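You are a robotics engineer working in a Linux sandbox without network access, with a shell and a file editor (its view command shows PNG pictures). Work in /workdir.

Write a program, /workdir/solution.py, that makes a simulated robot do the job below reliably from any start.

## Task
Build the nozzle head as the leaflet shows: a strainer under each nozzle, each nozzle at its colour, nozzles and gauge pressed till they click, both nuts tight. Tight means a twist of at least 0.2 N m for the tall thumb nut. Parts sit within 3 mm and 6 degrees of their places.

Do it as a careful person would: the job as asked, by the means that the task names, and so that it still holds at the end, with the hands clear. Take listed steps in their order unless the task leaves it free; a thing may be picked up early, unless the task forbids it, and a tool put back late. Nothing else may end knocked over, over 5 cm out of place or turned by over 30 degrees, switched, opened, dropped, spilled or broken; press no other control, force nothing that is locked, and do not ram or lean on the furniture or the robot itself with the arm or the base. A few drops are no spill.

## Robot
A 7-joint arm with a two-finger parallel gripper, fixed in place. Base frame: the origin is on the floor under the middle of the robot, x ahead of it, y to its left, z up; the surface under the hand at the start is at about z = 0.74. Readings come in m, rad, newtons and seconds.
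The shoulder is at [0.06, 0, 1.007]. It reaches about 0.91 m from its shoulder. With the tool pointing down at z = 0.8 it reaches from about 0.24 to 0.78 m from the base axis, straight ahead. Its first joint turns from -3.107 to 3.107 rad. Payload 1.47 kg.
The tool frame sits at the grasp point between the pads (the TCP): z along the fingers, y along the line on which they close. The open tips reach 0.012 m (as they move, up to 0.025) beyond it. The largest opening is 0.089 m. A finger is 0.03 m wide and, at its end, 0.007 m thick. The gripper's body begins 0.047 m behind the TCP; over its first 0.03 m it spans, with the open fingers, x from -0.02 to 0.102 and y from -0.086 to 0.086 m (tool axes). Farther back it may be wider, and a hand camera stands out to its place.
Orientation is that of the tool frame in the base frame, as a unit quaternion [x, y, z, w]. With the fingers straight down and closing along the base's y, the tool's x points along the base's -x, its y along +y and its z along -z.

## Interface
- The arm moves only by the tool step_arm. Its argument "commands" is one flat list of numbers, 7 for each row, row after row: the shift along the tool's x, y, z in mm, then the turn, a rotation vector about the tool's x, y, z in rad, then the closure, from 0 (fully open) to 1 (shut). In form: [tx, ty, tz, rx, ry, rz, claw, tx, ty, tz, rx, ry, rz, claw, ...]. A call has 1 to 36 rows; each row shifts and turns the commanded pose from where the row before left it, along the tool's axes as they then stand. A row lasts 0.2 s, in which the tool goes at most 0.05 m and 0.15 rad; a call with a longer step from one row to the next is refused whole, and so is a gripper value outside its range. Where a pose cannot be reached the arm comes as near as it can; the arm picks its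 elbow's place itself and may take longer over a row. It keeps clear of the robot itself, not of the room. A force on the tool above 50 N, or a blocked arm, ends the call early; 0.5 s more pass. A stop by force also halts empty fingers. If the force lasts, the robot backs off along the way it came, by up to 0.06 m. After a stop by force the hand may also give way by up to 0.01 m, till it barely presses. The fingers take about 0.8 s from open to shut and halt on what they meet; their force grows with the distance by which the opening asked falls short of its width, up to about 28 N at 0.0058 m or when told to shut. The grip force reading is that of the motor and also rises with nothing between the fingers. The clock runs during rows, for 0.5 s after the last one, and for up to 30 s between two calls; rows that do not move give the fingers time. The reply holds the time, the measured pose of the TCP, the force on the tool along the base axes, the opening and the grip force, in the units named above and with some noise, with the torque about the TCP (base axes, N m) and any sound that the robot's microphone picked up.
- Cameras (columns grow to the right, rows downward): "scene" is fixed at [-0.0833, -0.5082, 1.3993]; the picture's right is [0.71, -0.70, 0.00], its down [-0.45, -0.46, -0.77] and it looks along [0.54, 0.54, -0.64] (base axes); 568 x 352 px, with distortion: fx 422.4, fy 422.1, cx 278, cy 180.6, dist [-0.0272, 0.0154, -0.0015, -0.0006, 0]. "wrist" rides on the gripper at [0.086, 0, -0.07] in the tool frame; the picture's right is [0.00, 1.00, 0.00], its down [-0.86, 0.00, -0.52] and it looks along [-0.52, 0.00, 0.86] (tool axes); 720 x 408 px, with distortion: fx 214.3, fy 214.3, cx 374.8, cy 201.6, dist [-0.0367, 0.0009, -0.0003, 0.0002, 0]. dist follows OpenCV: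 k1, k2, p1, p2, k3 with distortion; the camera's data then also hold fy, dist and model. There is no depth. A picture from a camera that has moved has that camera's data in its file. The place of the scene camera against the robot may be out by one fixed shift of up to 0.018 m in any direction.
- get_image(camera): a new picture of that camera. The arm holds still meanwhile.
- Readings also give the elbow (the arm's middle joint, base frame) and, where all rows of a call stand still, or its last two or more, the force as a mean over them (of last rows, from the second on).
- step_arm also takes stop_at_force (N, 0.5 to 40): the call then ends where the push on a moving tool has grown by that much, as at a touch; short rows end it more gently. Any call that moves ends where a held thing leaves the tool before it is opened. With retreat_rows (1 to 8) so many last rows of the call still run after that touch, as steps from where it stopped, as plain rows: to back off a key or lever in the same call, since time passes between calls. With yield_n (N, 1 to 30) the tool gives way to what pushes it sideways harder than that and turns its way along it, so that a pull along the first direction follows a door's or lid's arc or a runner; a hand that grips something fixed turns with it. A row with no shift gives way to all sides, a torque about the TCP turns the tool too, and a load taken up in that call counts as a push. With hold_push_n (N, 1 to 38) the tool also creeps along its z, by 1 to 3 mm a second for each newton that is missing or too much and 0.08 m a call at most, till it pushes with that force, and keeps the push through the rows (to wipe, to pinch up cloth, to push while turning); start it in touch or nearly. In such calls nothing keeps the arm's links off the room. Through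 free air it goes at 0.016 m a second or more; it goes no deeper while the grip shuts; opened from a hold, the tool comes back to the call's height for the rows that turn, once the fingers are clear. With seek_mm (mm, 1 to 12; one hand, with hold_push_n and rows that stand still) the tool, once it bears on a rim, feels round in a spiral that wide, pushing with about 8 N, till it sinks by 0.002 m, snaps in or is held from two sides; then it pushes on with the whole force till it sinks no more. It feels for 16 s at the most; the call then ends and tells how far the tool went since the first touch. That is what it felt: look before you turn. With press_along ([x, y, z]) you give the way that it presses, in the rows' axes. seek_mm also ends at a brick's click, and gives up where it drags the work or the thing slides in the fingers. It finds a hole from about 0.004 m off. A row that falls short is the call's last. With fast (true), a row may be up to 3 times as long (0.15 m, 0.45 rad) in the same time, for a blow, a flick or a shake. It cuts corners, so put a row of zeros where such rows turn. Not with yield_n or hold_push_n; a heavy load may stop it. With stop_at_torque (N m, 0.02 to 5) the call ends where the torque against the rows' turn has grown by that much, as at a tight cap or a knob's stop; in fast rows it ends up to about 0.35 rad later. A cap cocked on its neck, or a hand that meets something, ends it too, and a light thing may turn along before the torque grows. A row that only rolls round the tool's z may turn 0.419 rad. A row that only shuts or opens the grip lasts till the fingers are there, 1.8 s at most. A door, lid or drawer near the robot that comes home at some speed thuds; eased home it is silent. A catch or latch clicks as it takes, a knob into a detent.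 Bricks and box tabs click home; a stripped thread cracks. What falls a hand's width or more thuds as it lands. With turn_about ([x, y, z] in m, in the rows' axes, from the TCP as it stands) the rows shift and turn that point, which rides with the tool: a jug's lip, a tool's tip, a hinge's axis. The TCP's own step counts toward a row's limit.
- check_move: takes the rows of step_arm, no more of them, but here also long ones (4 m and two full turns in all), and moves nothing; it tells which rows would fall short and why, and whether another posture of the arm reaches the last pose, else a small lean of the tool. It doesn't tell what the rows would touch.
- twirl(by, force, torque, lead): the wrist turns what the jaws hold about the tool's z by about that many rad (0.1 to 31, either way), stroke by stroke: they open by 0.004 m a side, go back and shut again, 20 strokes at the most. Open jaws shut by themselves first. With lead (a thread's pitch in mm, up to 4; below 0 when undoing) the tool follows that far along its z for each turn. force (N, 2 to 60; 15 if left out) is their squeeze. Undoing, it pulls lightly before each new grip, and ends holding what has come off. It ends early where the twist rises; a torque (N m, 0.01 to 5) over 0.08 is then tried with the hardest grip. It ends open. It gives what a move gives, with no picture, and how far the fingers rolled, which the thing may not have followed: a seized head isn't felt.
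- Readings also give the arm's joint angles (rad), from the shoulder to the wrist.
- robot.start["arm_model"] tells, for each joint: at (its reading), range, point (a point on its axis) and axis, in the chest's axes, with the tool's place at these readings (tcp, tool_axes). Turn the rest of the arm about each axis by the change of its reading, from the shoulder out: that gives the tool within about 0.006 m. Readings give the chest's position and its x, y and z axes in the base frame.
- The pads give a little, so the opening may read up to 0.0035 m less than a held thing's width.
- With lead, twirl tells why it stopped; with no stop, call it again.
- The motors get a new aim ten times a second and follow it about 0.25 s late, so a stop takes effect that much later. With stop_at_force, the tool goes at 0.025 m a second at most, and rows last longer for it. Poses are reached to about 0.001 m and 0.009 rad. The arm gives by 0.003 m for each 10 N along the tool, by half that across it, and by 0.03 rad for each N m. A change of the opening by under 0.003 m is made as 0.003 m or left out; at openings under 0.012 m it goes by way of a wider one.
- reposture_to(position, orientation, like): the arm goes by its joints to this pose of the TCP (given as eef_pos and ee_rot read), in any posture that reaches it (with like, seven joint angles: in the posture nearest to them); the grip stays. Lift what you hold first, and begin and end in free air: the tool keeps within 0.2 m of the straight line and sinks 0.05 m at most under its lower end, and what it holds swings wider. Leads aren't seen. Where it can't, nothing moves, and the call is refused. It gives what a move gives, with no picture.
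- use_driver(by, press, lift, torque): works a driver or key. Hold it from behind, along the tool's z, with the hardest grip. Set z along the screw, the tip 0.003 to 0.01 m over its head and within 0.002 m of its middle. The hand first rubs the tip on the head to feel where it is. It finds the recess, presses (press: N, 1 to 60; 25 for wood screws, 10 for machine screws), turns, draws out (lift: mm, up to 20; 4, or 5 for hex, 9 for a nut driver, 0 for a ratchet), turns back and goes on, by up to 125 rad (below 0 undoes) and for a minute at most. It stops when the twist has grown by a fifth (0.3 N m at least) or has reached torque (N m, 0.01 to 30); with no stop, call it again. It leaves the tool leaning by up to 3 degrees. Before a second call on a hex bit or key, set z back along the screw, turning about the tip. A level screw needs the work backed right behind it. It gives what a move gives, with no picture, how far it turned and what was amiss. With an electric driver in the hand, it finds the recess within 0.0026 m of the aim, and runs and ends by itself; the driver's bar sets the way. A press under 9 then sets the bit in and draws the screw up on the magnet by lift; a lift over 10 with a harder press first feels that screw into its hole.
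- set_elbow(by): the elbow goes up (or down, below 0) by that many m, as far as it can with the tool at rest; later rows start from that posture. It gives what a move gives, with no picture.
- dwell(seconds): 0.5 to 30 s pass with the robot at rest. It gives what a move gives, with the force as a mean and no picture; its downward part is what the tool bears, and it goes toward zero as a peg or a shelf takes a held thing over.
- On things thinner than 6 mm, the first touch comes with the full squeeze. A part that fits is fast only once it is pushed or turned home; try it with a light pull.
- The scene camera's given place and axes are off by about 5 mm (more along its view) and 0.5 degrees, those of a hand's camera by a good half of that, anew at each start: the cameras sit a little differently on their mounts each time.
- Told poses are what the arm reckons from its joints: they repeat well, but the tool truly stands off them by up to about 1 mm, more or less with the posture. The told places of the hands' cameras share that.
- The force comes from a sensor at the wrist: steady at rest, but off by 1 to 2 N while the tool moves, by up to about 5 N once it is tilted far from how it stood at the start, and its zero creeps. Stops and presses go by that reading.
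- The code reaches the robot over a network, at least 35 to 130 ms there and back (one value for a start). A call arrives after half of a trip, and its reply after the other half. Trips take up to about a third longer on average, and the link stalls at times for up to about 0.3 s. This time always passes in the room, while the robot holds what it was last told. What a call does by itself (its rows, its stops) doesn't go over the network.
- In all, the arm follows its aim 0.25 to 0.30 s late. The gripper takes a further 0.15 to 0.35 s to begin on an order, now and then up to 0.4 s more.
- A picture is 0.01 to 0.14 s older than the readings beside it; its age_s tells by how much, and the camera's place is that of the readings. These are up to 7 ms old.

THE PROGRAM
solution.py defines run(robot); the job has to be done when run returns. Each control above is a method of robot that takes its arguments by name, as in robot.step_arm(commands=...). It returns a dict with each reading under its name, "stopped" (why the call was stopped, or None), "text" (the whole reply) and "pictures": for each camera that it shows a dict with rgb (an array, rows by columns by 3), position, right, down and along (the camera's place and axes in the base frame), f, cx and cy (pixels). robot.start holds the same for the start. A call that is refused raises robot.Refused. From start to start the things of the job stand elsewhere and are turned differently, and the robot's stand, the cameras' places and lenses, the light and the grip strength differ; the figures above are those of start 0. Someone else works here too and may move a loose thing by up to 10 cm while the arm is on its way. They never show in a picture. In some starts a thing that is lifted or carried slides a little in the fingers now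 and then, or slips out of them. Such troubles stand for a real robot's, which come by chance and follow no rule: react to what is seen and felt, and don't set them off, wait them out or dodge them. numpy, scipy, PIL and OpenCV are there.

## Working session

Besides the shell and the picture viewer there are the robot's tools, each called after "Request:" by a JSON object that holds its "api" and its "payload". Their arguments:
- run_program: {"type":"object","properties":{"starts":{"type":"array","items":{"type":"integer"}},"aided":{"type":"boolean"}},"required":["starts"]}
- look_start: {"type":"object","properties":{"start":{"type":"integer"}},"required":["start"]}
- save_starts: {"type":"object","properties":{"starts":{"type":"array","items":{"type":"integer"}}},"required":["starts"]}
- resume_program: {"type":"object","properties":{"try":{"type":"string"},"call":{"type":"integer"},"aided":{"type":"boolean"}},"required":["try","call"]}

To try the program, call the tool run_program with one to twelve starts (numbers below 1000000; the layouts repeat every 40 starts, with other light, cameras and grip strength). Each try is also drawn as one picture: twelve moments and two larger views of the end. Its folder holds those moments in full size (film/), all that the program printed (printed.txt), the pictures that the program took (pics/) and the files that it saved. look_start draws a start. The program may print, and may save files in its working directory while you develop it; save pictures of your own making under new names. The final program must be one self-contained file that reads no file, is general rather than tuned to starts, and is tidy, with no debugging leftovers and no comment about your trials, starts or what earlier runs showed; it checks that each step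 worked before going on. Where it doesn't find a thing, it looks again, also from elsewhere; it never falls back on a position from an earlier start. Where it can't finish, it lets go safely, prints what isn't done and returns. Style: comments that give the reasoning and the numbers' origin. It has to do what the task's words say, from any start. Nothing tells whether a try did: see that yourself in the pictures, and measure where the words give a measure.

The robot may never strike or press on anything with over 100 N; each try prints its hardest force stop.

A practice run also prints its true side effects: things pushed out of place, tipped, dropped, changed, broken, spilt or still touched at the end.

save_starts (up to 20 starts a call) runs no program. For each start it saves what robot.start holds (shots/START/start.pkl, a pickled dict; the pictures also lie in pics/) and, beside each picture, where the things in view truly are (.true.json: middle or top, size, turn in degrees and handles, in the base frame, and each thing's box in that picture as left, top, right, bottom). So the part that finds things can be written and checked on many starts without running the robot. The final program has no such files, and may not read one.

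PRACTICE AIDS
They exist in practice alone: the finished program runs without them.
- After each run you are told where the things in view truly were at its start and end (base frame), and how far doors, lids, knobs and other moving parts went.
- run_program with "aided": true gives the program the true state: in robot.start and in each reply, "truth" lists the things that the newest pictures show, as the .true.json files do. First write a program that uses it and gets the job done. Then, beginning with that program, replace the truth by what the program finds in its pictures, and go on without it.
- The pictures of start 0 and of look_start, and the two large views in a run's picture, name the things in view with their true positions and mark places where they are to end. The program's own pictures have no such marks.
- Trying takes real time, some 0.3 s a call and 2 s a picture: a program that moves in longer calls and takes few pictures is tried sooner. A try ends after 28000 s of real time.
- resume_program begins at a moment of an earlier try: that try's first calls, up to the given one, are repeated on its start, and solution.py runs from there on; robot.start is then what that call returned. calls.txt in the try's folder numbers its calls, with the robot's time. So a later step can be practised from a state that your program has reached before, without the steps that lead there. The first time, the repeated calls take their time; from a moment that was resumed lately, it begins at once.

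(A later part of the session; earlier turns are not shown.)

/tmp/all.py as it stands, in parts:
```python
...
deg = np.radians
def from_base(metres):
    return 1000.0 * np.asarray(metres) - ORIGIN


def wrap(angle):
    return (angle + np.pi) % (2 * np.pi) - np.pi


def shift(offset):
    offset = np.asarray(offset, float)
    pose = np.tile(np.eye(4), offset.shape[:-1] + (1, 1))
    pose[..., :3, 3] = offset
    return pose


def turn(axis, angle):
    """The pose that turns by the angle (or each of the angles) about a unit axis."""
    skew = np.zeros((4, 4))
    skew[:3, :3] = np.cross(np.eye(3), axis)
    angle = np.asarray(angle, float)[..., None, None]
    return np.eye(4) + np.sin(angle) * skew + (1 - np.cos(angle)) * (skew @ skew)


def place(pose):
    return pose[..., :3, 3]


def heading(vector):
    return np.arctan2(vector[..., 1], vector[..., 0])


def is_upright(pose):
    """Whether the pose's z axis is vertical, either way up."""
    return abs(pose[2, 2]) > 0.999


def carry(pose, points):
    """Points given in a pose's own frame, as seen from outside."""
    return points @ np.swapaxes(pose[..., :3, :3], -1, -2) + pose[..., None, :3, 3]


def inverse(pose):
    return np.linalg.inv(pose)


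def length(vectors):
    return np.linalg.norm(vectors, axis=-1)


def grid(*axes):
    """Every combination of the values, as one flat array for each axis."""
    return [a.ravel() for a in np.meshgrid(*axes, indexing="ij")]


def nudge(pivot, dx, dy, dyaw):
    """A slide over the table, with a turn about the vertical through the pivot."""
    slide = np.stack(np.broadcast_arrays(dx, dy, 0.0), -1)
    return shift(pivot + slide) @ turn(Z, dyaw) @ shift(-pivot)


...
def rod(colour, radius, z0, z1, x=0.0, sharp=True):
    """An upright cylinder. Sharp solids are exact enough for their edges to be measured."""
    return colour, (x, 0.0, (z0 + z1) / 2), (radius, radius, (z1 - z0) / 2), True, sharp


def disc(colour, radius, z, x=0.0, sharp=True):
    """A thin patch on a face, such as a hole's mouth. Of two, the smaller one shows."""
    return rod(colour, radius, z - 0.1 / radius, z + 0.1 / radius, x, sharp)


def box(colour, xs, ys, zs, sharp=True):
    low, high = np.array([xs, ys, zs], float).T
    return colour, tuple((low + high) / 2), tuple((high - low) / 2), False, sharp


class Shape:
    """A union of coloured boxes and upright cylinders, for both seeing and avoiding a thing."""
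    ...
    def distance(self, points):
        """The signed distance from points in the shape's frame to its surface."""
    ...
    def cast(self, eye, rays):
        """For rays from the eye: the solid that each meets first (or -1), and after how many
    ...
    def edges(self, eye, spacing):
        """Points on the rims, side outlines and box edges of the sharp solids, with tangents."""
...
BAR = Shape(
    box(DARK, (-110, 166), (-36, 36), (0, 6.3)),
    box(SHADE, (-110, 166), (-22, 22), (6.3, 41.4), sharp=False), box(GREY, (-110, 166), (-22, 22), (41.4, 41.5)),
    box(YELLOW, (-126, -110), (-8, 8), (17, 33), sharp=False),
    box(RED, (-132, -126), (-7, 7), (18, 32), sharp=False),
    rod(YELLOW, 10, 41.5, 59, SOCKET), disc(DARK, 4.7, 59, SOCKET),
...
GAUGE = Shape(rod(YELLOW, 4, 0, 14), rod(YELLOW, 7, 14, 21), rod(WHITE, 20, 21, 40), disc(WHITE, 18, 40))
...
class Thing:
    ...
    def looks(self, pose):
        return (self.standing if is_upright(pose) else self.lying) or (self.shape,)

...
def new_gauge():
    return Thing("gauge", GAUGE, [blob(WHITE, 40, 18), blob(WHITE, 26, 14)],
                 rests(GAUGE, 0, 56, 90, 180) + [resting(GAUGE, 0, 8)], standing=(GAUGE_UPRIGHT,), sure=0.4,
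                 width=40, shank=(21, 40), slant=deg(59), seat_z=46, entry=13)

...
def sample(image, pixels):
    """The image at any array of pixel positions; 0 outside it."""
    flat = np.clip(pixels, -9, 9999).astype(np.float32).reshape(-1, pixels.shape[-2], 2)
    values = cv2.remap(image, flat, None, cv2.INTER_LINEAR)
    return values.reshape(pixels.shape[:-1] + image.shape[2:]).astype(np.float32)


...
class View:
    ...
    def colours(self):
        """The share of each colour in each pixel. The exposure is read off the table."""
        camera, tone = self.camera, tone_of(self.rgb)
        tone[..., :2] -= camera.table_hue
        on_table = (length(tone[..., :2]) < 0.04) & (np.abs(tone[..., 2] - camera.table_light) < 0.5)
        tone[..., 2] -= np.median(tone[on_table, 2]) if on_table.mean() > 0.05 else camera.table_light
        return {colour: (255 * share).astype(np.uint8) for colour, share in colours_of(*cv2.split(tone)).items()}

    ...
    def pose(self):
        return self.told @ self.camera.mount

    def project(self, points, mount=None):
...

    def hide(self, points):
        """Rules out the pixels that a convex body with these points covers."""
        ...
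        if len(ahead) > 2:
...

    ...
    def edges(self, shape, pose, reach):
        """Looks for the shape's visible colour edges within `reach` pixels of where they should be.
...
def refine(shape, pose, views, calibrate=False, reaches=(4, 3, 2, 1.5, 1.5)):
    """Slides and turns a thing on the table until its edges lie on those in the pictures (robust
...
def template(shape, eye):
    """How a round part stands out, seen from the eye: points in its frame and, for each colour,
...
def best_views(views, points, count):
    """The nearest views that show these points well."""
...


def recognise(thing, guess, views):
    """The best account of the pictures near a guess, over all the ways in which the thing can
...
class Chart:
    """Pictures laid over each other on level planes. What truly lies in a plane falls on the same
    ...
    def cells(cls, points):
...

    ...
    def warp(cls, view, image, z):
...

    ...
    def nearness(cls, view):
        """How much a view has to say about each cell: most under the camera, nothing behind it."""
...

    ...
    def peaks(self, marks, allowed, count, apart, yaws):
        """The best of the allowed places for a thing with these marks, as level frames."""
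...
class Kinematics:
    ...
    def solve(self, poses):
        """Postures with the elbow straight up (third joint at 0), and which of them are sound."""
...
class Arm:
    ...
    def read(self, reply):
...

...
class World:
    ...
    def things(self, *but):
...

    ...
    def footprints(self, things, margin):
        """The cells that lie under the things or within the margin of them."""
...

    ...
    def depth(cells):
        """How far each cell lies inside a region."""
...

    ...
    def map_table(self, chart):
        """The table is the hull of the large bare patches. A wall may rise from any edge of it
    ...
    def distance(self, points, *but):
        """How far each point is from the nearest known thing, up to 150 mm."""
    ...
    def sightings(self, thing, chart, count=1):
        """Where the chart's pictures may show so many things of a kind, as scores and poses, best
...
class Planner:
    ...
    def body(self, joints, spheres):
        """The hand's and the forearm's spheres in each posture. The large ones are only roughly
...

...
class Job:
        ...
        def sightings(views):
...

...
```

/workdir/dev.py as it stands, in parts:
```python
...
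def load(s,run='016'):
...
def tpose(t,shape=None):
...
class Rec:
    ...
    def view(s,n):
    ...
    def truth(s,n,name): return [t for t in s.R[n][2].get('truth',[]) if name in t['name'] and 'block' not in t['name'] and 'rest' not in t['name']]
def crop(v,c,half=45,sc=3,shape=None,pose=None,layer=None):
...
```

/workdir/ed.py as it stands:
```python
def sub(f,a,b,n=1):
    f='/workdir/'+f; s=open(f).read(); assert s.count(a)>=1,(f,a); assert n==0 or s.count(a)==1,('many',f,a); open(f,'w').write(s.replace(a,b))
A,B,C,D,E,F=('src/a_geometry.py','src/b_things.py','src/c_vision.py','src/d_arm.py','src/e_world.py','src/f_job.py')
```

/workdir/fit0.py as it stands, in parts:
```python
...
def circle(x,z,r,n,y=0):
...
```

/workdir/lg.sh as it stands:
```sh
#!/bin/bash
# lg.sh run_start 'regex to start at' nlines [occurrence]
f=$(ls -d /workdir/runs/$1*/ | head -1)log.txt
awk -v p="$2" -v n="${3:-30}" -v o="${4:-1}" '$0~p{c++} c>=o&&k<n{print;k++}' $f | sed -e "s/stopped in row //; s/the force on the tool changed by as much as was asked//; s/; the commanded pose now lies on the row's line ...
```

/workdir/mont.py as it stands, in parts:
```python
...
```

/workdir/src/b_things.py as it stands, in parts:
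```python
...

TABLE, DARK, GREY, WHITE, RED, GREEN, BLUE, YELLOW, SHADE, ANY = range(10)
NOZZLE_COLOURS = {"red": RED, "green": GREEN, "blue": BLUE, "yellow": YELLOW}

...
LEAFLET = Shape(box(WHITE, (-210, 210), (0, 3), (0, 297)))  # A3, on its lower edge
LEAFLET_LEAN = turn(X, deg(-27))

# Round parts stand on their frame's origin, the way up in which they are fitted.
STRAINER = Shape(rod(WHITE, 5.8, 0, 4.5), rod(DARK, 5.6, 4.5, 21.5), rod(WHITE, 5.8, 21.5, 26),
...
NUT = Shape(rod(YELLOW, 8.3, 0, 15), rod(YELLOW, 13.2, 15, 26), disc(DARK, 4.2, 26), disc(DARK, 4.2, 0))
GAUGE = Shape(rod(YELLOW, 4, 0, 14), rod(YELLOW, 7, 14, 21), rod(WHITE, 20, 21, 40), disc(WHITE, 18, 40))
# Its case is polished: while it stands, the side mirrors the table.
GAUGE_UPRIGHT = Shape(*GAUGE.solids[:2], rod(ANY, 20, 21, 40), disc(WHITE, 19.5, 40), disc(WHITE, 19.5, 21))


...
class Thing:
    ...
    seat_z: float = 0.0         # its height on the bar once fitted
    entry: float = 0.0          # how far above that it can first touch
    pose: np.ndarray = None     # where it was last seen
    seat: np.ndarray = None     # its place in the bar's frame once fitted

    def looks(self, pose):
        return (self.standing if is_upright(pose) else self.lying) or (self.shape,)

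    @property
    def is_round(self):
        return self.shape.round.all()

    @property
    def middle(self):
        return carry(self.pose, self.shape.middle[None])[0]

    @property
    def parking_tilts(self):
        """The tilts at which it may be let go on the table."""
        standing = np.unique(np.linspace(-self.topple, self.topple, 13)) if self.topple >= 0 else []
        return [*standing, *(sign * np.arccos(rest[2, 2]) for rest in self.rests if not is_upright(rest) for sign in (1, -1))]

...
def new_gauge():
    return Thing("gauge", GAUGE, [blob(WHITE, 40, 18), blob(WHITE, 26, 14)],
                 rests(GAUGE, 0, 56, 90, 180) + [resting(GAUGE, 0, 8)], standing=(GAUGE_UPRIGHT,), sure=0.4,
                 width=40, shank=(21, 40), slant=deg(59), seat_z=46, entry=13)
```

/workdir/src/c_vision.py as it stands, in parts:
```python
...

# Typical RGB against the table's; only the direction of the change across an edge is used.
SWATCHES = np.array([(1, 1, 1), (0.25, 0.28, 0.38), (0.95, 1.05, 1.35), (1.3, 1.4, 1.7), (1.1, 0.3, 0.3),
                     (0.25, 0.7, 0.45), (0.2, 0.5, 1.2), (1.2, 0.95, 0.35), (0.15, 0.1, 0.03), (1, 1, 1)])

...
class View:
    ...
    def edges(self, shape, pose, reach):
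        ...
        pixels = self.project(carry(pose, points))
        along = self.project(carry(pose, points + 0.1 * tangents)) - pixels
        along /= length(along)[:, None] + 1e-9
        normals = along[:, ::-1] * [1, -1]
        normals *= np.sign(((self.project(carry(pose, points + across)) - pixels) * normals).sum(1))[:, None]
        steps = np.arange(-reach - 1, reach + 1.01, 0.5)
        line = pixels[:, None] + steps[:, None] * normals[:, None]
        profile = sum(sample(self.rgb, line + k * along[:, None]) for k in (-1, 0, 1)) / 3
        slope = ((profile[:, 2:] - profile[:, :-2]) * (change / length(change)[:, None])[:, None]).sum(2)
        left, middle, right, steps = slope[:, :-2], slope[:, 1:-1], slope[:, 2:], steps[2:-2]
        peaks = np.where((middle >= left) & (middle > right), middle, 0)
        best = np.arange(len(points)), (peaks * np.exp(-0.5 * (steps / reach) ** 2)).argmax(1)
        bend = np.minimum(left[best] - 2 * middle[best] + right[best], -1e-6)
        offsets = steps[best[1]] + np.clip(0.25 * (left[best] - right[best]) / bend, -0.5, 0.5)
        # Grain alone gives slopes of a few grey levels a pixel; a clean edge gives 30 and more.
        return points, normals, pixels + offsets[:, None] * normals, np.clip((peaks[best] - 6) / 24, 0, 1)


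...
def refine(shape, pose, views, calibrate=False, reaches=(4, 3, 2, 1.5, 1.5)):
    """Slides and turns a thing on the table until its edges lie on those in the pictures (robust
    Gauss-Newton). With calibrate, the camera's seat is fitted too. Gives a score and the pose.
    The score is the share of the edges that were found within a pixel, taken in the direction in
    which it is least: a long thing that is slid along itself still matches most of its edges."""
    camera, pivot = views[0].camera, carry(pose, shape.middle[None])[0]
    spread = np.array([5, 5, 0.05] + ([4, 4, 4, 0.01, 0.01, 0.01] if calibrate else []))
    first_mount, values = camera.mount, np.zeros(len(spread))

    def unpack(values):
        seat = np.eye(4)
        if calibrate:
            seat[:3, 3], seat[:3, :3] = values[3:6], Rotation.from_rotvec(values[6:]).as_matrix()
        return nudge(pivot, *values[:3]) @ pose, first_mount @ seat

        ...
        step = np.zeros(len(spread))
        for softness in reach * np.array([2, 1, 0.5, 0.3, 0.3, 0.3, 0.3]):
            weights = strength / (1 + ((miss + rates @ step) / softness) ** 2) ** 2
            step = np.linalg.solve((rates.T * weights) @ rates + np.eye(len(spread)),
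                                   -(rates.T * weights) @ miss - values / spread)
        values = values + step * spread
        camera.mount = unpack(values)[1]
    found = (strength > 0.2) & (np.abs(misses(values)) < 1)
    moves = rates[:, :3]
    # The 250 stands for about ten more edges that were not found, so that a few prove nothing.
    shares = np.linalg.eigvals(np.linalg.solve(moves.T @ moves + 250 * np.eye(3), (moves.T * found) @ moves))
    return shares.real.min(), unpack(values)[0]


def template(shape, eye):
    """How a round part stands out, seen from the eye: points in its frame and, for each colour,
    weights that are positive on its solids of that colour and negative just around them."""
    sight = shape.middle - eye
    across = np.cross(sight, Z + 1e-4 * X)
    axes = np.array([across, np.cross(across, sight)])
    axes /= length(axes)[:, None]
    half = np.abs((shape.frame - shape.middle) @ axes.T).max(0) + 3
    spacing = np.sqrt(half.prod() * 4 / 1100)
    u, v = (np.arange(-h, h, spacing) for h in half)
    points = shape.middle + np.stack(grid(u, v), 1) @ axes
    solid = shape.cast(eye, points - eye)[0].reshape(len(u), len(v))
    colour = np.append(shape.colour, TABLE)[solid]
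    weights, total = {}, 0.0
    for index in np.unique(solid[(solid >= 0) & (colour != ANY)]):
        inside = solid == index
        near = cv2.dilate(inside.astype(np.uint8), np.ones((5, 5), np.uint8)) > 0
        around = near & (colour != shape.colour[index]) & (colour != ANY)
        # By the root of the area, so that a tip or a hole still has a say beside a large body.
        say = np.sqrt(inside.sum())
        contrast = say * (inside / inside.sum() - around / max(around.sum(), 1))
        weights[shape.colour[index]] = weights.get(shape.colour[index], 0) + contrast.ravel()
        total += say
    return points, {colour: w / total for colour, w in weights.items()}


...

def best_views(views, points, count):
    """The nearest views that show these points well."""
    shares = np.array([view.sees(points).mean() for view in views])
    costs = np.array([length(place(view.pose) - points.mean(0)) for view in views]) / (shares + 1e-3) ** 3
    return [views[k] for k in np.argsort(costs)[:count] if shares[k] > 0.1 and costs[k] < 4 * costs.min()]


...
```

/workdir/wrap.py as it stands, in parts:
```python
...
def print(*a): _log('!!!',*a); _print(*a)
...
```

```bash
cd /workdir && cat > t31.py <<'E'
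from dev import *
import sys
def P_(r):
    P=shift(from_base(r['eef_pos'])); P[:3,:3]=Rotation.from_quat(r['ee_rot']).as_matrix(); return P
for d in sorted(glob.glob(f'runs/{sys.argv[1]}_*')):
    R=[r for r in pickle.load(open(d+'/rec.pkl','rb')) if not isinstance(r[2],str)]; out=[]; held=None; T=[]; gap=88
    for n,r in enumerate(R):
        if r[0]=='get_image':
            T=r[2].get('truth',[])
            if held and held[3]:
                c=[t for t in T if t['name']==held[0]]
                e=carry(P,held[1][None])[0]
                if c:
                    t=min(c,key=lambda t:length(from_base(t['centre'])-e)); dd=P[:3,:3].T@(from_base(t['centre'])-e)
                    if length(dd)>1.9 or t['tilt']>2: out.append(f"{n}:{held[0].split()[-1]}{dd.round().astype(int)}t{t['tilt']}")
                    else: out.append('.')
                else: out.append('?')
                held[3]=False
        elif 'eef_pos' in r[2]:
            P=P_(r[2]); g=r[2]['finger_gap']*1000
            if r[0]=='step_arm' and r[1]['commands'][-1]==1 and not held and g>5 and T:
                tip=carry(P,np.array([[0,0,15.]]))[0]; t=min(T,key=lambda t:length(from_base(t['centre'])-tip)); held=[t['name'],carry(inverse(P),from_base(t['centre'])[None])[0],g,True]
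            if held and abs(g-held[2])>4: held=None
    print(d[9:],' '.join(out))
E
python t31.py 022; python - <<'E'
import pickle
T0=pickle.load(open('/workdir/truth0.pkl','rb'))
print({t['name']:t['size'] for s in T0 for t in T0[s] if 'block' in t['name'] or 'rest' in t['name'] or 'tub' in t['name'] or 'carton' in t['name']})
E
```

```text
start1 . . . . . . . . . . . .
start2 . . . . . . . . . . . .
start20 . . .
start26 . . . . . . . . . . . 412:gauge[0 0 0]t56
start27 . . . . . . . . . . .
start3 . . . . . .
start33 . . .
start35 . . . . . . . . 337:plate[0 1 4]t0 . . .
start39 . . . . . 204:nozzle[0 0 3]t0 247:nozzle[1 1 1]t0 . . . . 400:gauge[0 2 0]t56
start4 . . . . . . . . . . . .
start5 . . . . . . . . . .
start7 . . .
{'strainer block': [0.174, 0.052, 0.016], 'gauge block': [0.048, 0.052, 0.022], 'keeper plate rest': [0.164, 0.056, 0.012]}
```

```bash
cd /workdir && cat >> dev.py <<'E'
def survey(run):
    r=Rec(run); w=World(); L=open(r.dir+'/log.txt').read().splitlines()
    n1,n2,n3=[int(next(l for l in L if k in l)[1:4]) for k in ('sightings leaflet','calib','sightings keeper')]
    r.cam.mount=np.eye(4)
    s1=[r.view(n) for n in r.pics if n<=n1]; near=[r.view(n) for n in r.pics if n1<n<=n2]; s2=[r.view(n) for n in r.pics if n2<n<=n3]
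    ch=Chart(s1); w.map_table(ch)
    for th in (w.leaflet,w.bar): th.pose=w.sightings(th,ch)[0][1]
    r.sheet=carry(w.leaflet.pose,np.stack(grid(np.linspace(-212, 212, 15), [0], np.linspace(0, 299, 11)), 1))
    for v in s1+near+s2: v.hide(r.sheet)
    sc,w.bar.pose=refine(BAR,w.bar.pose,near,True,(8,6,4,3,2,1.5,1.5))
    ch=Chart(s1+near+s2); w.map_table(ch); r.T={}
    for n in r.pics:
        if n<=n3:
            for t in r.R[n][2].get('truth',[]): r.T[t['name'],tuple(np.round(t['centre'],2))]=t
    r.T=list(r.T.values())
    return r,w,ch
def ortho(ch,z=0):
    tot,wt=0,1e-4
    for v in ch.views:
        say=(ch.warp(v,v.clear,z)*ch.nearness(v))[...,None]; tot=tot+say*ch.warp(v,v.rgb,z); wt=wt+say
    return (255*tot/wt)[...,::-1].astype(np.uint8).copy()
E
cat > t32.py <<'E'
from dev import *
ims=[];cr=[]
for s,pts in ((33,[(320,395,13),(803,-389,21),(656,-132,6)]),(20,[(331,670,13),(707,404,6)]),(7,[(647,498,13),(779,0,6)])):
    r,w,ch=survey(f'022_start{s}'); im=ortho(ch,13); st=w.strainers[0]
    allowed=(w.depth(w.table)>10)&(length(w.spots)<880)&~w.footprints(w.things(),3)
    im[~allowed]//=2
    for k,m in enumerate(st.marks):
        for p in ch.peaks(m,allowed,12,15,[0.]): cv2.circle(im,tuple(Chart.cells(place(p)).astype(int).tolist()),6+2*k,[(0,0,255),(0,255,0),(255,0,0)][k],1)
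    ims.append(im[40:640]); lt=[t for t in r.T if t['name']=='leaflet'][0]; print(s,'leaflet err',(inverse(tpose(lt))@w.leaflet.pose)[:3,3],np.degrees(heading(w.leaflet.pose[:3,0]))-lt['yaw'])
    for c in pts:
        vs=best_views(ch.views,np.array([c],float),3); cr.append(np.vstack([crop(v,c,35,3) for v in (vs*3)[:2]])); print(s,c,recognise(st,shift(np.array(c)*(X+Y)),ch.views)[0])
a=np.hstack(ims); b=np.hstack(cr); b=np.pad(b,((0,0),(0,a.shape[1]-b.shape[1]),(0,0)))
cv2.imwrite('v/a.png',np.vstack([a,b]))
E
python t32.py
```

```text
33 leaflet err [-4.87  4.74  2.41] 0.19082271711593535
33 (320, 395, 13) 0.6399686334462359
33 (803, -389, 21) 0.35164949305288223
33 (656, -132, 6) 0.2600423807058877
20 leaflet err [ 2.58 -0.95 -0.49] -0.1352177675239048
20 (331, 670, 13) 0.37702350963390374
20 (707, 404, 6) 0.39311000636353116
7 leaflet err [-0.09 -5.46 -2.78] -0.29614754225713114
7 (647, 498, 13) 0.3483502648027397
7 (779, 0, 6) 0.4018220134176422
```

View /workdir/v/a.png

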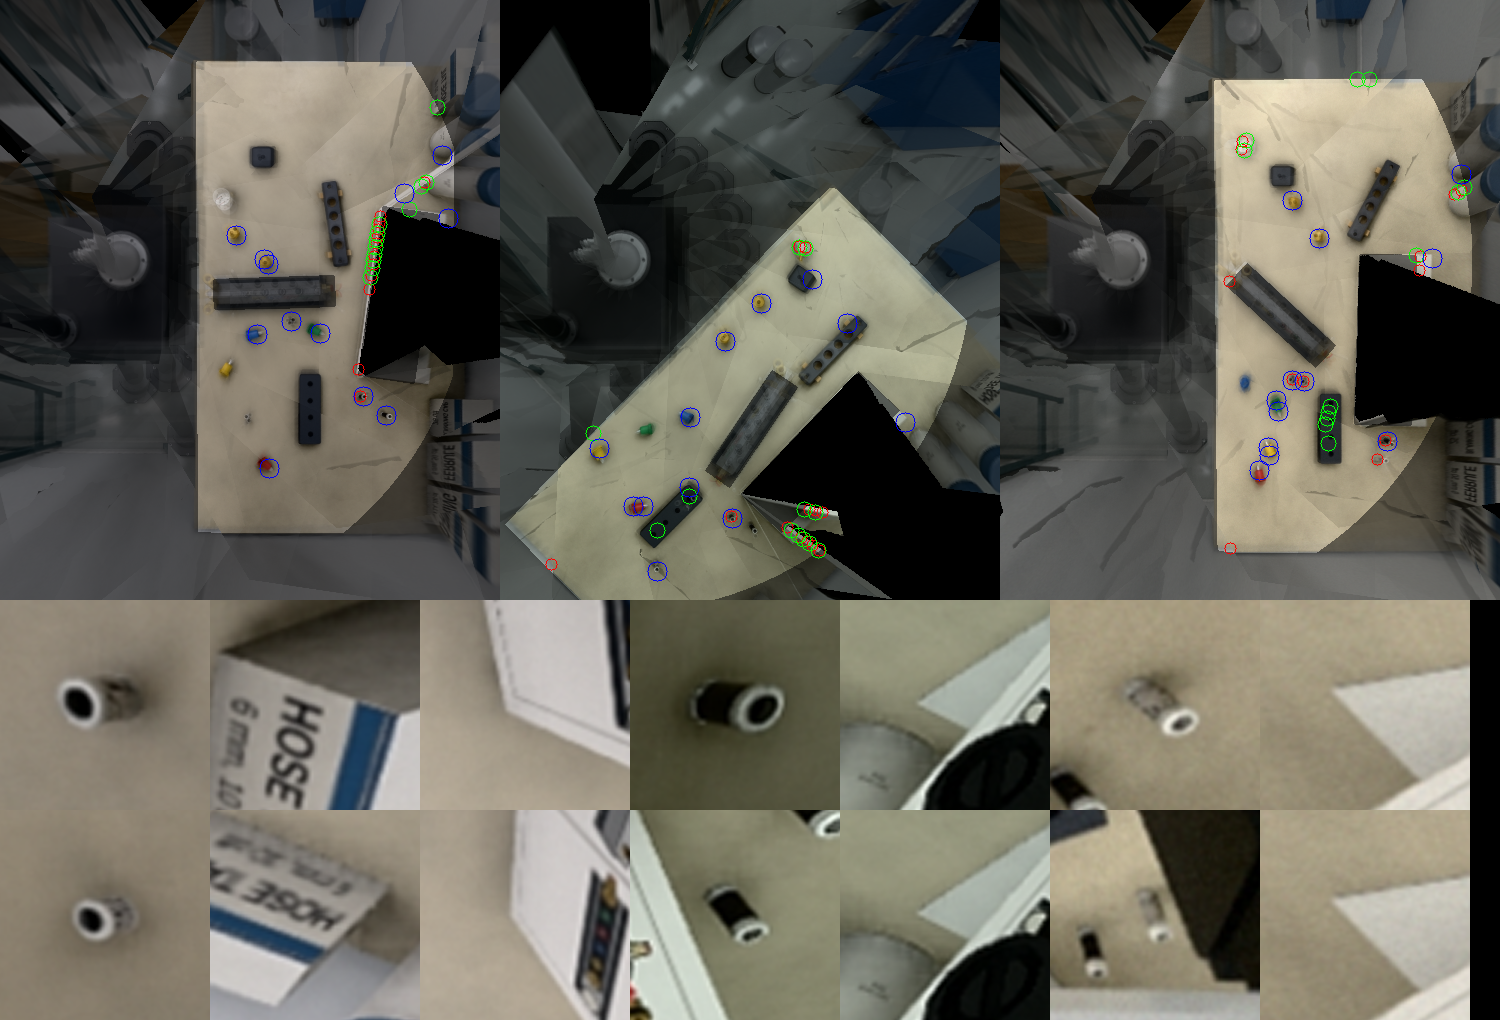

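```bash
cd /workdir && cp -r src src_v2
python - <<'E'
from ed import *
sub(B,'''TABLE, DARK, GREY, WHITE, RED, GREEN, BLUE, YELLOW, SHADE, ANY = range(10)
''','''# Steel and a dial are white where they face the lamps above; elsewhere they take on any shade.
TABLE, DARK, GREY, WHITE, RED, GREEN, BLUE, YELLOW, SHADE, ANY, STEEL, DIAL = range(12)
''')
sub(B,'''GAUGE = Shape(rod(YELLOW, 4, 0, 14), rod(YELLOW, 7, 14, 21), rod(WHITE, 20, 21, 40), disc(WHITE, 18, 40))
# Its case is polished: while it stands, the side mirrors the table.
GAUGE_UPRIGHT = Shape(*GAUGE.solids[:2], rod(ANY, 20, 21, 40), disc(WHITE, 19.5, 40), disc(WHITE, 19.5, 21))
''','''GAUGE = Shape(rod(YELLOW, 4, 0, 14), rod(YELLOW, 7, 14, 21), rod(STEEL, 20, 21, 40),
              disc(DIAL, 19.9, 40, sharp=False), disc(DIAL, 19.9, 21, sharp=False))
''')
sub(B,'standing=(GAUGE_UPRIGHT,), sure=0.4','sure=0.4')
sub(B,'''LEAFLET_LEAN = turn(X, deg(-27))
''','''LEAFLET_LEAN = turn(X, deg(-27))
LEAFLET_BULK = Shape(box(ANY, (-213, 213), (-3, 175), (0, 300)))  # with the prop behind it
''')
sub(B,'''    @property
    def middle(self):''','''    @property
    def is_polished(self):
        return STEEL in self.shape.colour

    @property
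    def middle(self):''')
sub(C,'''(0.15, 0.1, 0.03), (1, 1, 1)])''','''(0.15, 0.1, 0.03), *[(np.nan,) * 3] * 3])''')
sub(C,'''        slope = ((profile[:, 2:] - profile[:, :-2]) * (change / length(change)[:, None])[:, None]).sum(2)
''','''        rise = profile[:, 2:] - profile[:, :-2]
        slope = (rise * (change / length(change)[:, None])[:, None]).sum(2)
        slope = np.where(np.isnan(slope), length(rise), slope)
''')
sub(C,'''# Typical RGB against the table's; only the direction of the change across an edge is used.
''','''# Typical RGB against the table's, where there is one. Only the direction of the change across an
# edge is used.
''')
sub(C,'''    spread = np.array([5, 5, 0.05] + (''','''    spread = np.array([5, 5, max(0.05, 5 / shape.radius)] + (''')
sub(C,'''    moves = rates[:, :3]
    # The 250 stands for about ten more edges that were not found, so that a few prove nothing.
    shares = np.linalg.eigvals(np.linalg.solve(moves.T @ moves + 250 * np.eye(3), (moves.T * found) @ moves))
''','''    moves = rates[:, :2 if shape.round.all() else 3]
    # The 250 stands for about ten more edges that were not found, so that a few prove nothing.
    shares = np.linalg.eigvals(np.linalg.solve(moves.T @ moves + 250 * np.eye(moves.shape[1]), (moves.T * found) @ moves))
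''')
s=open(C).read(); a=s.index('def template('); b=s.index('def best_views(')
s=s[:a]+'''def template(shape, eye, up):
    """How a round part stands out, seen from the eye: points in its frame and, for each colour,
    weights that are positive on its solids of that colour and negative just around them."""
    sight = shape.middle - eye
    across = np.cross(sight, Z + 1e-4 * X)
    axes = np.array([across, np.cross(across, sight)])
    axes /= length(axes)[:, None]
    half = np.abs((shape.frame - shape.middle) @ axes.T).max(0) + 3
    spacing = np.sqrt(half.prod() * 4 / 1100)
    u, v = (np.arange(-h, h, spacing) for h in half)
    points = shape.middle + np.stack(grid(u, v), 1) @ axes
    solid, depth = shape.cast(eye, points - eye)
    colour = np.append(shape.colour, TABLE)[solid]
    shiny = colour >= STEEL
    if shiny.any():
        hits = eye + (points[shiny] - eye) * depth[shiny, None]
        colour[shiny] = np.where(shape.distance(hits + up) > 0.4, WHITE, ANY)
    solid[colour == ANY] = -1
    weights, total = {}, 1e-6
    for index in np.unique(solid[solid >= 0]):
        inside = solid == index
        own = colour[inside][0]
        near = cv2.dilate(inside.reshape(len(u), -1).astype(np.uint8), np.ones((5, 5), np.uint8)).ravel() > 0
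        around = near & (colour != own) & (colour != ANY)
        # By the root of the area, so that a tip or a hole still has a say beside a large body.
        say = np.sqrt(inside.sum())
        weights[own] = weights.get(own, 0) + say * (inside / inside.sum() - around / max(around.sum(), 1))
        total += say
    return points, {colour: w / total for colour, w in weights.items()}


def likeness(shape, pose, view, moves):
    """How well the picture shows the part in its pose, after each of some small moves; 1 at best."""
    points, weights = template(shape, place(inverse(pose) @ view.pose), pose[2, :3])
    pixels = view.project(carry(moves @ pose, points))
    return sum((sample(view.colours[colour], pixels) @ w for colour, w in weights.items()), np.zeros(len(moves))) / 255


def align(part, pose, views, steps, spare=0, rise=False):
    """Climbs to the best mean likeness by sliding the part, turning it if it lies and, with rise,
    raising or lowering it. The `spare` worst views are left out, as something may be in the way."""
    shape, score = part.shape, 0.0
    for step in steps:
        spread = step * np.array([-1, 0, 1])
        dx, dy, dyaw, dz = grid(spread, spread, [0] if is_upright(pose) else spread / shape.radius, spread if rise else [0])
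        moves = shift(np.outer(dz, Z)) @ nudge(carry(pose, shape.middle[None])[0], dx, dy, dyaw)
        scores = np.array([[likeness(look, pose, view, moves) for view in views] for look in part.looks(pose)])
        scores = np.sort(scores, 1)[:, spare:].mean(1).max(0)
        score, pose = scores.max(), moves[scores.argmax()] @ pose
    return score, pose


'''+s[b:]
open(C,'w').write(s)
E
cat > t33.py <<'E'
from dev import *
g=new_gauge()
for run,sets in (('022_start26',[(400,402),(431,433),(451,453),(460,462)]),('022_start39',[(389,391)]),('022_start27',[(398,401),(408,410)]),('022_start35',[(409,411),(502,504),(510,512)]),('019_start11',[(112,114),(168,170),(187,191)])):
    r=Rec(run)
    for ns in sets:
        V=[r.view(min(r.pics,key=lambda k:abs(k-n))) for n in ns]; t=r.truth(V[-1].n,'gauge'); 
        c=from_base(t[0]['centre']) if ns[0]<500 else np.array([645,-45,20.]); guess=shift(c*(X+Y)+[4,-3,0]); out=[]
        for rest in g.rests:
            sc,p=max((align(g,guess@turn(Z,y)@rest,V,(4,4,2)) for y in ([0.] if is_upright(rest) else deg(np.arange(0,360,30)))),key=lambda a:a[0])
            sc,p=align(g,p,V,(2,2,1,1,.5,.5)); s2,p2=refine(g.shape,p,V)
            out.append((sc,s2,p,p2))
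        sc,s2,p,p2=max(out,key=lambda o:o[0]+o[1]); e=lambda p:(str((carry(p,g.shape.middle[None])[0]-c)[:2].round(1))+' %4.0f'%np.degrees(wrap(heading(p[:3,1])-deg(t[0]['yaw'] if t else 0))))
        print(run[4:],t and t[0]['tilt'],' '.join('%.2f/%.2f'%o[:2] for o in out),e(p),e(p2))
E
python t33.py
```

```text
start26 56 0.49/0.21 0.53/0.57 0.51/0.31 0.15/0.28 0.43/0.18 [ 2.  -1.5]  174 [ 0.2 -1.1] -178
start26 180 0.24/0.15 0.32/0.22 0.43/0.26 0.77/0.47 0.23/0.12 [0. 1.]  -81 [-0.5  2.2]  -81
start26 90 0.29/0.11 0.31/0.19 0.69/0.42 0.14/0.19 0.28/0.07 [2.  0.5]    1 [1.2 1.2]   -0
start26 90 0.30/0.10 0.42/0.21 0.68/0.48 0.22/0.10 0.26/0.06 [1.5 1.5]    1 [0.3 1.6]    0
start39 56 0.56/0.23 0.63/0.47 0.48/0.35 0.14/0.21 0.37/0.22 [-4.  -2.5] -108 [-1.6 -2.4] -114
start27 90 0.30/0.13 0.31/0.17 0.65/0.57 0.15/0.12 0.23/0.10 [ 1.  -0.5]   -1 [ 0.2 -0.2]   -2
start27 90 0.32/0.13 0.42/0.16 0.71/0.52 0.20/0.12 0.31/0.05 [ 0. -1.]    3 [ 0.2 -1.2]   -2
start35 0 0.80/0.52 0.37/0.15 0.26/0.19 -0.06/0.03 0.65/0.18 [-0.5  0. ]  132 [ 0.2 -0.6]  132
start35 0 0.47/0.02 0.54/0.14 0.27/0.01 0.18/0.05 0.47/0.03 [8.  1.5]   27 [7.6 6. ]   19
start35 0 0.48/0.01 0.55/0.14 0.31/0.02 0.19/0.11 0.47/0.03 [8. 2.]   31 [8.4 6.2]   22
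start11 0 0.73/0.36 0.44/0.31 0.27/0.17 0.14/0.21 0.66/0.32 [-0.5 -1. ]  -12 [-1.7 -1.8]  -12
start11 0 0.52/0.47 0.39/0.07 0.22/0.24 -0.02/0.24 0.44/0.24 [-1.  -1.5]  -12 [-1.3 -1.6]  -12
start11 90 0.29/0.13 0.37/0.19 0.74/0.47 0.14/0.17 0.26/0.08 [ 0.5 -0.5] -177 [ 0.1 -1.5]  179
```

```bash
cd /workdir; wc -l src/*.py; cat build.sh; cat src/a_geometry.py
```

```text
  172 src/a_geometry.py
  164 src/b_things.py
  344 src/c_vision.py
  172 src/d_arm.py
  331 src/e_world.py
  369 src/f_job.py
 1552 total
#!/bin/bash
cd /workdir; cat src/[0a-f]_*.py > solution.py
[ "$1" = dev ] && cat wrap.py >> solution.py
[ -n "$2" ] && cat $2 >> solution.py
python -c "import ast;ast.parse(open('solution.py').read())" && wc -l solution.py
import itertools
import re
from dataclasses import dataclass
from functools import cached_property

import cv2
import numpy as np
from scipy.sparse.csgraph import shortest_path
from scipy.spatial.transform import Rotation

# ----------------------------------------------------------------------------------------------
# Geometry. Lengths are in mm, in the base frame's axes, from the point of the table's plane that
# lies under the shoulder. A pose is a 4x4 matrix, and most helpers also take stacks of them.
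# ----------------------------------------------------------------------------------------------

ORIGIN = np.array([60.0, 0.0, 740.0])
X, Y, Z = np.eye(3)
deg = np.radians


def from_base(metres):
    return 1000.0 * np.asarray(metres) - ORIGIN


def wrap(angle):
    return (angle + np.pi) % (2 * np.pi) - np.pi


def shift(offset):
    offset = np.asarray(offset, float)
    pose = np.tile(np.eye(4), offset.shape[:-1] + (1, 1))
    pose[..., :3, 3] = offset
    return pose


def turn(axis, angle):
    """The pose that turns by the angle (or each of the angles) about a unit axis."""
    skew = np.zeros((4, 4))
    skew[:3, :3] = np.cross(np.eye(3), axis)
    angle = np.asarray(angle, float)[..., None, None]
    return np.eye(4) + np.sin(angle) * skew + (1 - np.cos(angle)) * (skew @ skew)


def place(pose):
    return pose[..., :3, 3]


def heading(vector):
    return np.arctan2(vector[..., 1], vector[..., 0])


def is_upright(pose):
    """Whether the pose's z axis is vertical, either way up."""
    return abs(pose[2, 2]) > 0.999


def carry(pose, points):
    """Points given in a pose's own frame, as seen from outside."""
    return points @ np.swapaxes(pose[..., :3, :3], -1, -2) + pose[..., None, :3, 3]


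def inverse(pose):
    return np.linalg.inv(pose)


def length(vectors):
    return np.linalg.norm(vectors, axis=-1)


def grid(*axes):
    """Every combination of the values, as one flat array for each axis."""
    return [a.ravel() for a in np.meshgrid(*axes, indexing="ij")]


def nudge(pivot, dx, dy, dyaw):
    """A slide over the table, with a turn about the vertical through the pivot."""
    slide = np.stack(np.broadcast_arrays(dx, dy, 0.0), -1)
    return shift(pivot + slide) @ turn(Z, dyaw) @ shift(-pivot)


def hand_down(azimuth, lean=0.0):
    """The tool pointing down, its camera looking toward the azimuth; a positive lean swings the
    fingers that way too, and so brings the camera lower."""
    return turn(Z, azimuth) @ turn(Y, np.pi - np.asarray(lean))


def rod(colour, radius, z0, z1, x=0.0, sharp=True):
    """An upright cylinder. Sharp solids are exact enough for their edges to be measured."""
    return colour, (x, 0.0, (z0 + z1) / 2), (radius, radius, (z1 - z0) / 2), True, sharp


def disc(colour, radius, z, x=0.0, sharp=True):
    """A thin patch on a face, such as a hole's mouth. Of two, the smaller one shows."""
    return rod(colour, radius, z - 0.1 / radius, z + 0.1 / radius, x, sharp)


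def box(colour, xs, ys, zs, sharp=True):
    low, high = np.array([xs, ys, zs], float).T
    return colour, tuple((low + high) / 2), tuple((high - low) / 2), False, sharp


class Shape:
    """A union of coloured boxes and upright cylinders, for both seeing and avoiding a thing."""

    def __init__(self, *solids):
        self.solids = solids
        self.colour, self.centre, self.half, self.round, self.sharp = map(np.array, zip(*solids))
        self.low = (self.centre - self.half).min(0)
        self.high = (self.centre + self.half).max(0)
        self.middle = (self.low + self.high) / 2
        self.radius = length(self.high - self.low) / 2
        self.frame = np.stack(grid(*np.linspace(self.low, self.high, 3).T), 1)  # points of its bounding box

    def distance(self, points):
        """The signed distance from points in the shape's frame to its surface."""
        offset = np.abs(points[:, None] - self.centre)
        out = offset - self.half
        radial = np.hypot(offset[..., 0], offset[..., 1]) - self.half[:, 0]
        out[..., 0] = np.where(self.round, radial, out[..., 0])
        out[..., 1] = np.where(self.round, -np.inf, out[..., 1])
        return (length(np.maximum(out, 0)) + np.minimum(out.max(-1), 0)).min(1)

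    def cast(self, eye, rays):
        """For rays from the eye: the solid that each meets first (or -1), and after how many
        ray lengths."""
        start = np.reshape(eye, (-1, 1, 3)) - self.centre
        rays = np.where(np.abs(rays) < 1e-9, 1e-9, rays)[:, None]
        halfway, span = -start / rays, self.half / np.abs(rays)
        enter, leave = (halfway - span).max(-1), (halfway + span).min(-1)
        flat = (rays[..., :2] ** 2).sum(-1)
        nearest = -(start * rays)[..., :2].sum(-1) / flat
        chord = nearest ** 2 - ((start[..., :2] ** 2).sum(-1) - self.half[:, 0] ** 2) / flat
        root = np.sqrt(np.maximum(chord, 0))
        enter = np.where(self.round, np.maximum(enter, nearest - root), enter)
        leave = np.where(self.round, np.minimum(leave, nearest + root), leave)
        enter = np.where(enter < leave, enter, np.inf)
        depth = enter.min(1)
        return np.where(np.isfinite(depth), enter.argmin(1), -1), depth

    def edges(self, eye, spacing):
        """Points on the rims, side outlines and box edges of the sharp solids, with tangents."""
        points, tangents = [], []

        def line(a, b):
            count = int(length(b - a) / (2 * spacing))
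            points.append(a + np.outer((np.arange(count) + 0.5) / max(count, 1), b - a))
            tangents.append(np.tile((b - a) / length(b - a), (count, 1)))

        for centre, half, is_round in zip(*(a[self.sharp] for a in (self.centre, self.half, self.round))):
            if is_round:
                angles = np.linspace(0, 2 * np.pi, int(2 * np.pi * half[0] / spacing), endpoint=False)
                spokes = turn(Z, angles)[:, :3, 0]
                for end in (1, -1) if half[2] > 0.1 else (1,):
                    points.append(centre + half[0] * spokes + end * half[2] * Z)
                    tangents.append(np.cross(Z, spokes))
                graze = np.arccos(min(1.0, half[0] / length((eye - centre)[:2])))
                for spoke in turn(Z, heading(eye - centre) + np.array([graze, -graze]))[:, :3, 0]:
                    line(centre + half * (spoke - Z), centre + half * (spoke + Z))
            else:
                for axis, a, b in itertools.product(range(3), (1, -1), (1, -1)):
                    if np.roll([1, a, b], axis)[2] < 0 and half[2] < 0.1:
                        continue
                    line(centre + half * np.roll([-1, a, b], axis), centre + half * np.roll([1, a, b], axis))
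        return np.concatenate(points), np.concatenate(tangents)

    def lowest(self, pose):
        """The height of the lowest point of a level or round shape in a pose."""
        up = pose[..., 2, 2, None]
        rims = self.centre[:, 2] * up - self.half[:, 2] * np.abs(up)
        rims = rims - self.half[:, 0] * np.sqrt(np.maximum(1 - up ** 2, 0))
        return pose[..., 2, 3] + rims.min(-1)
```

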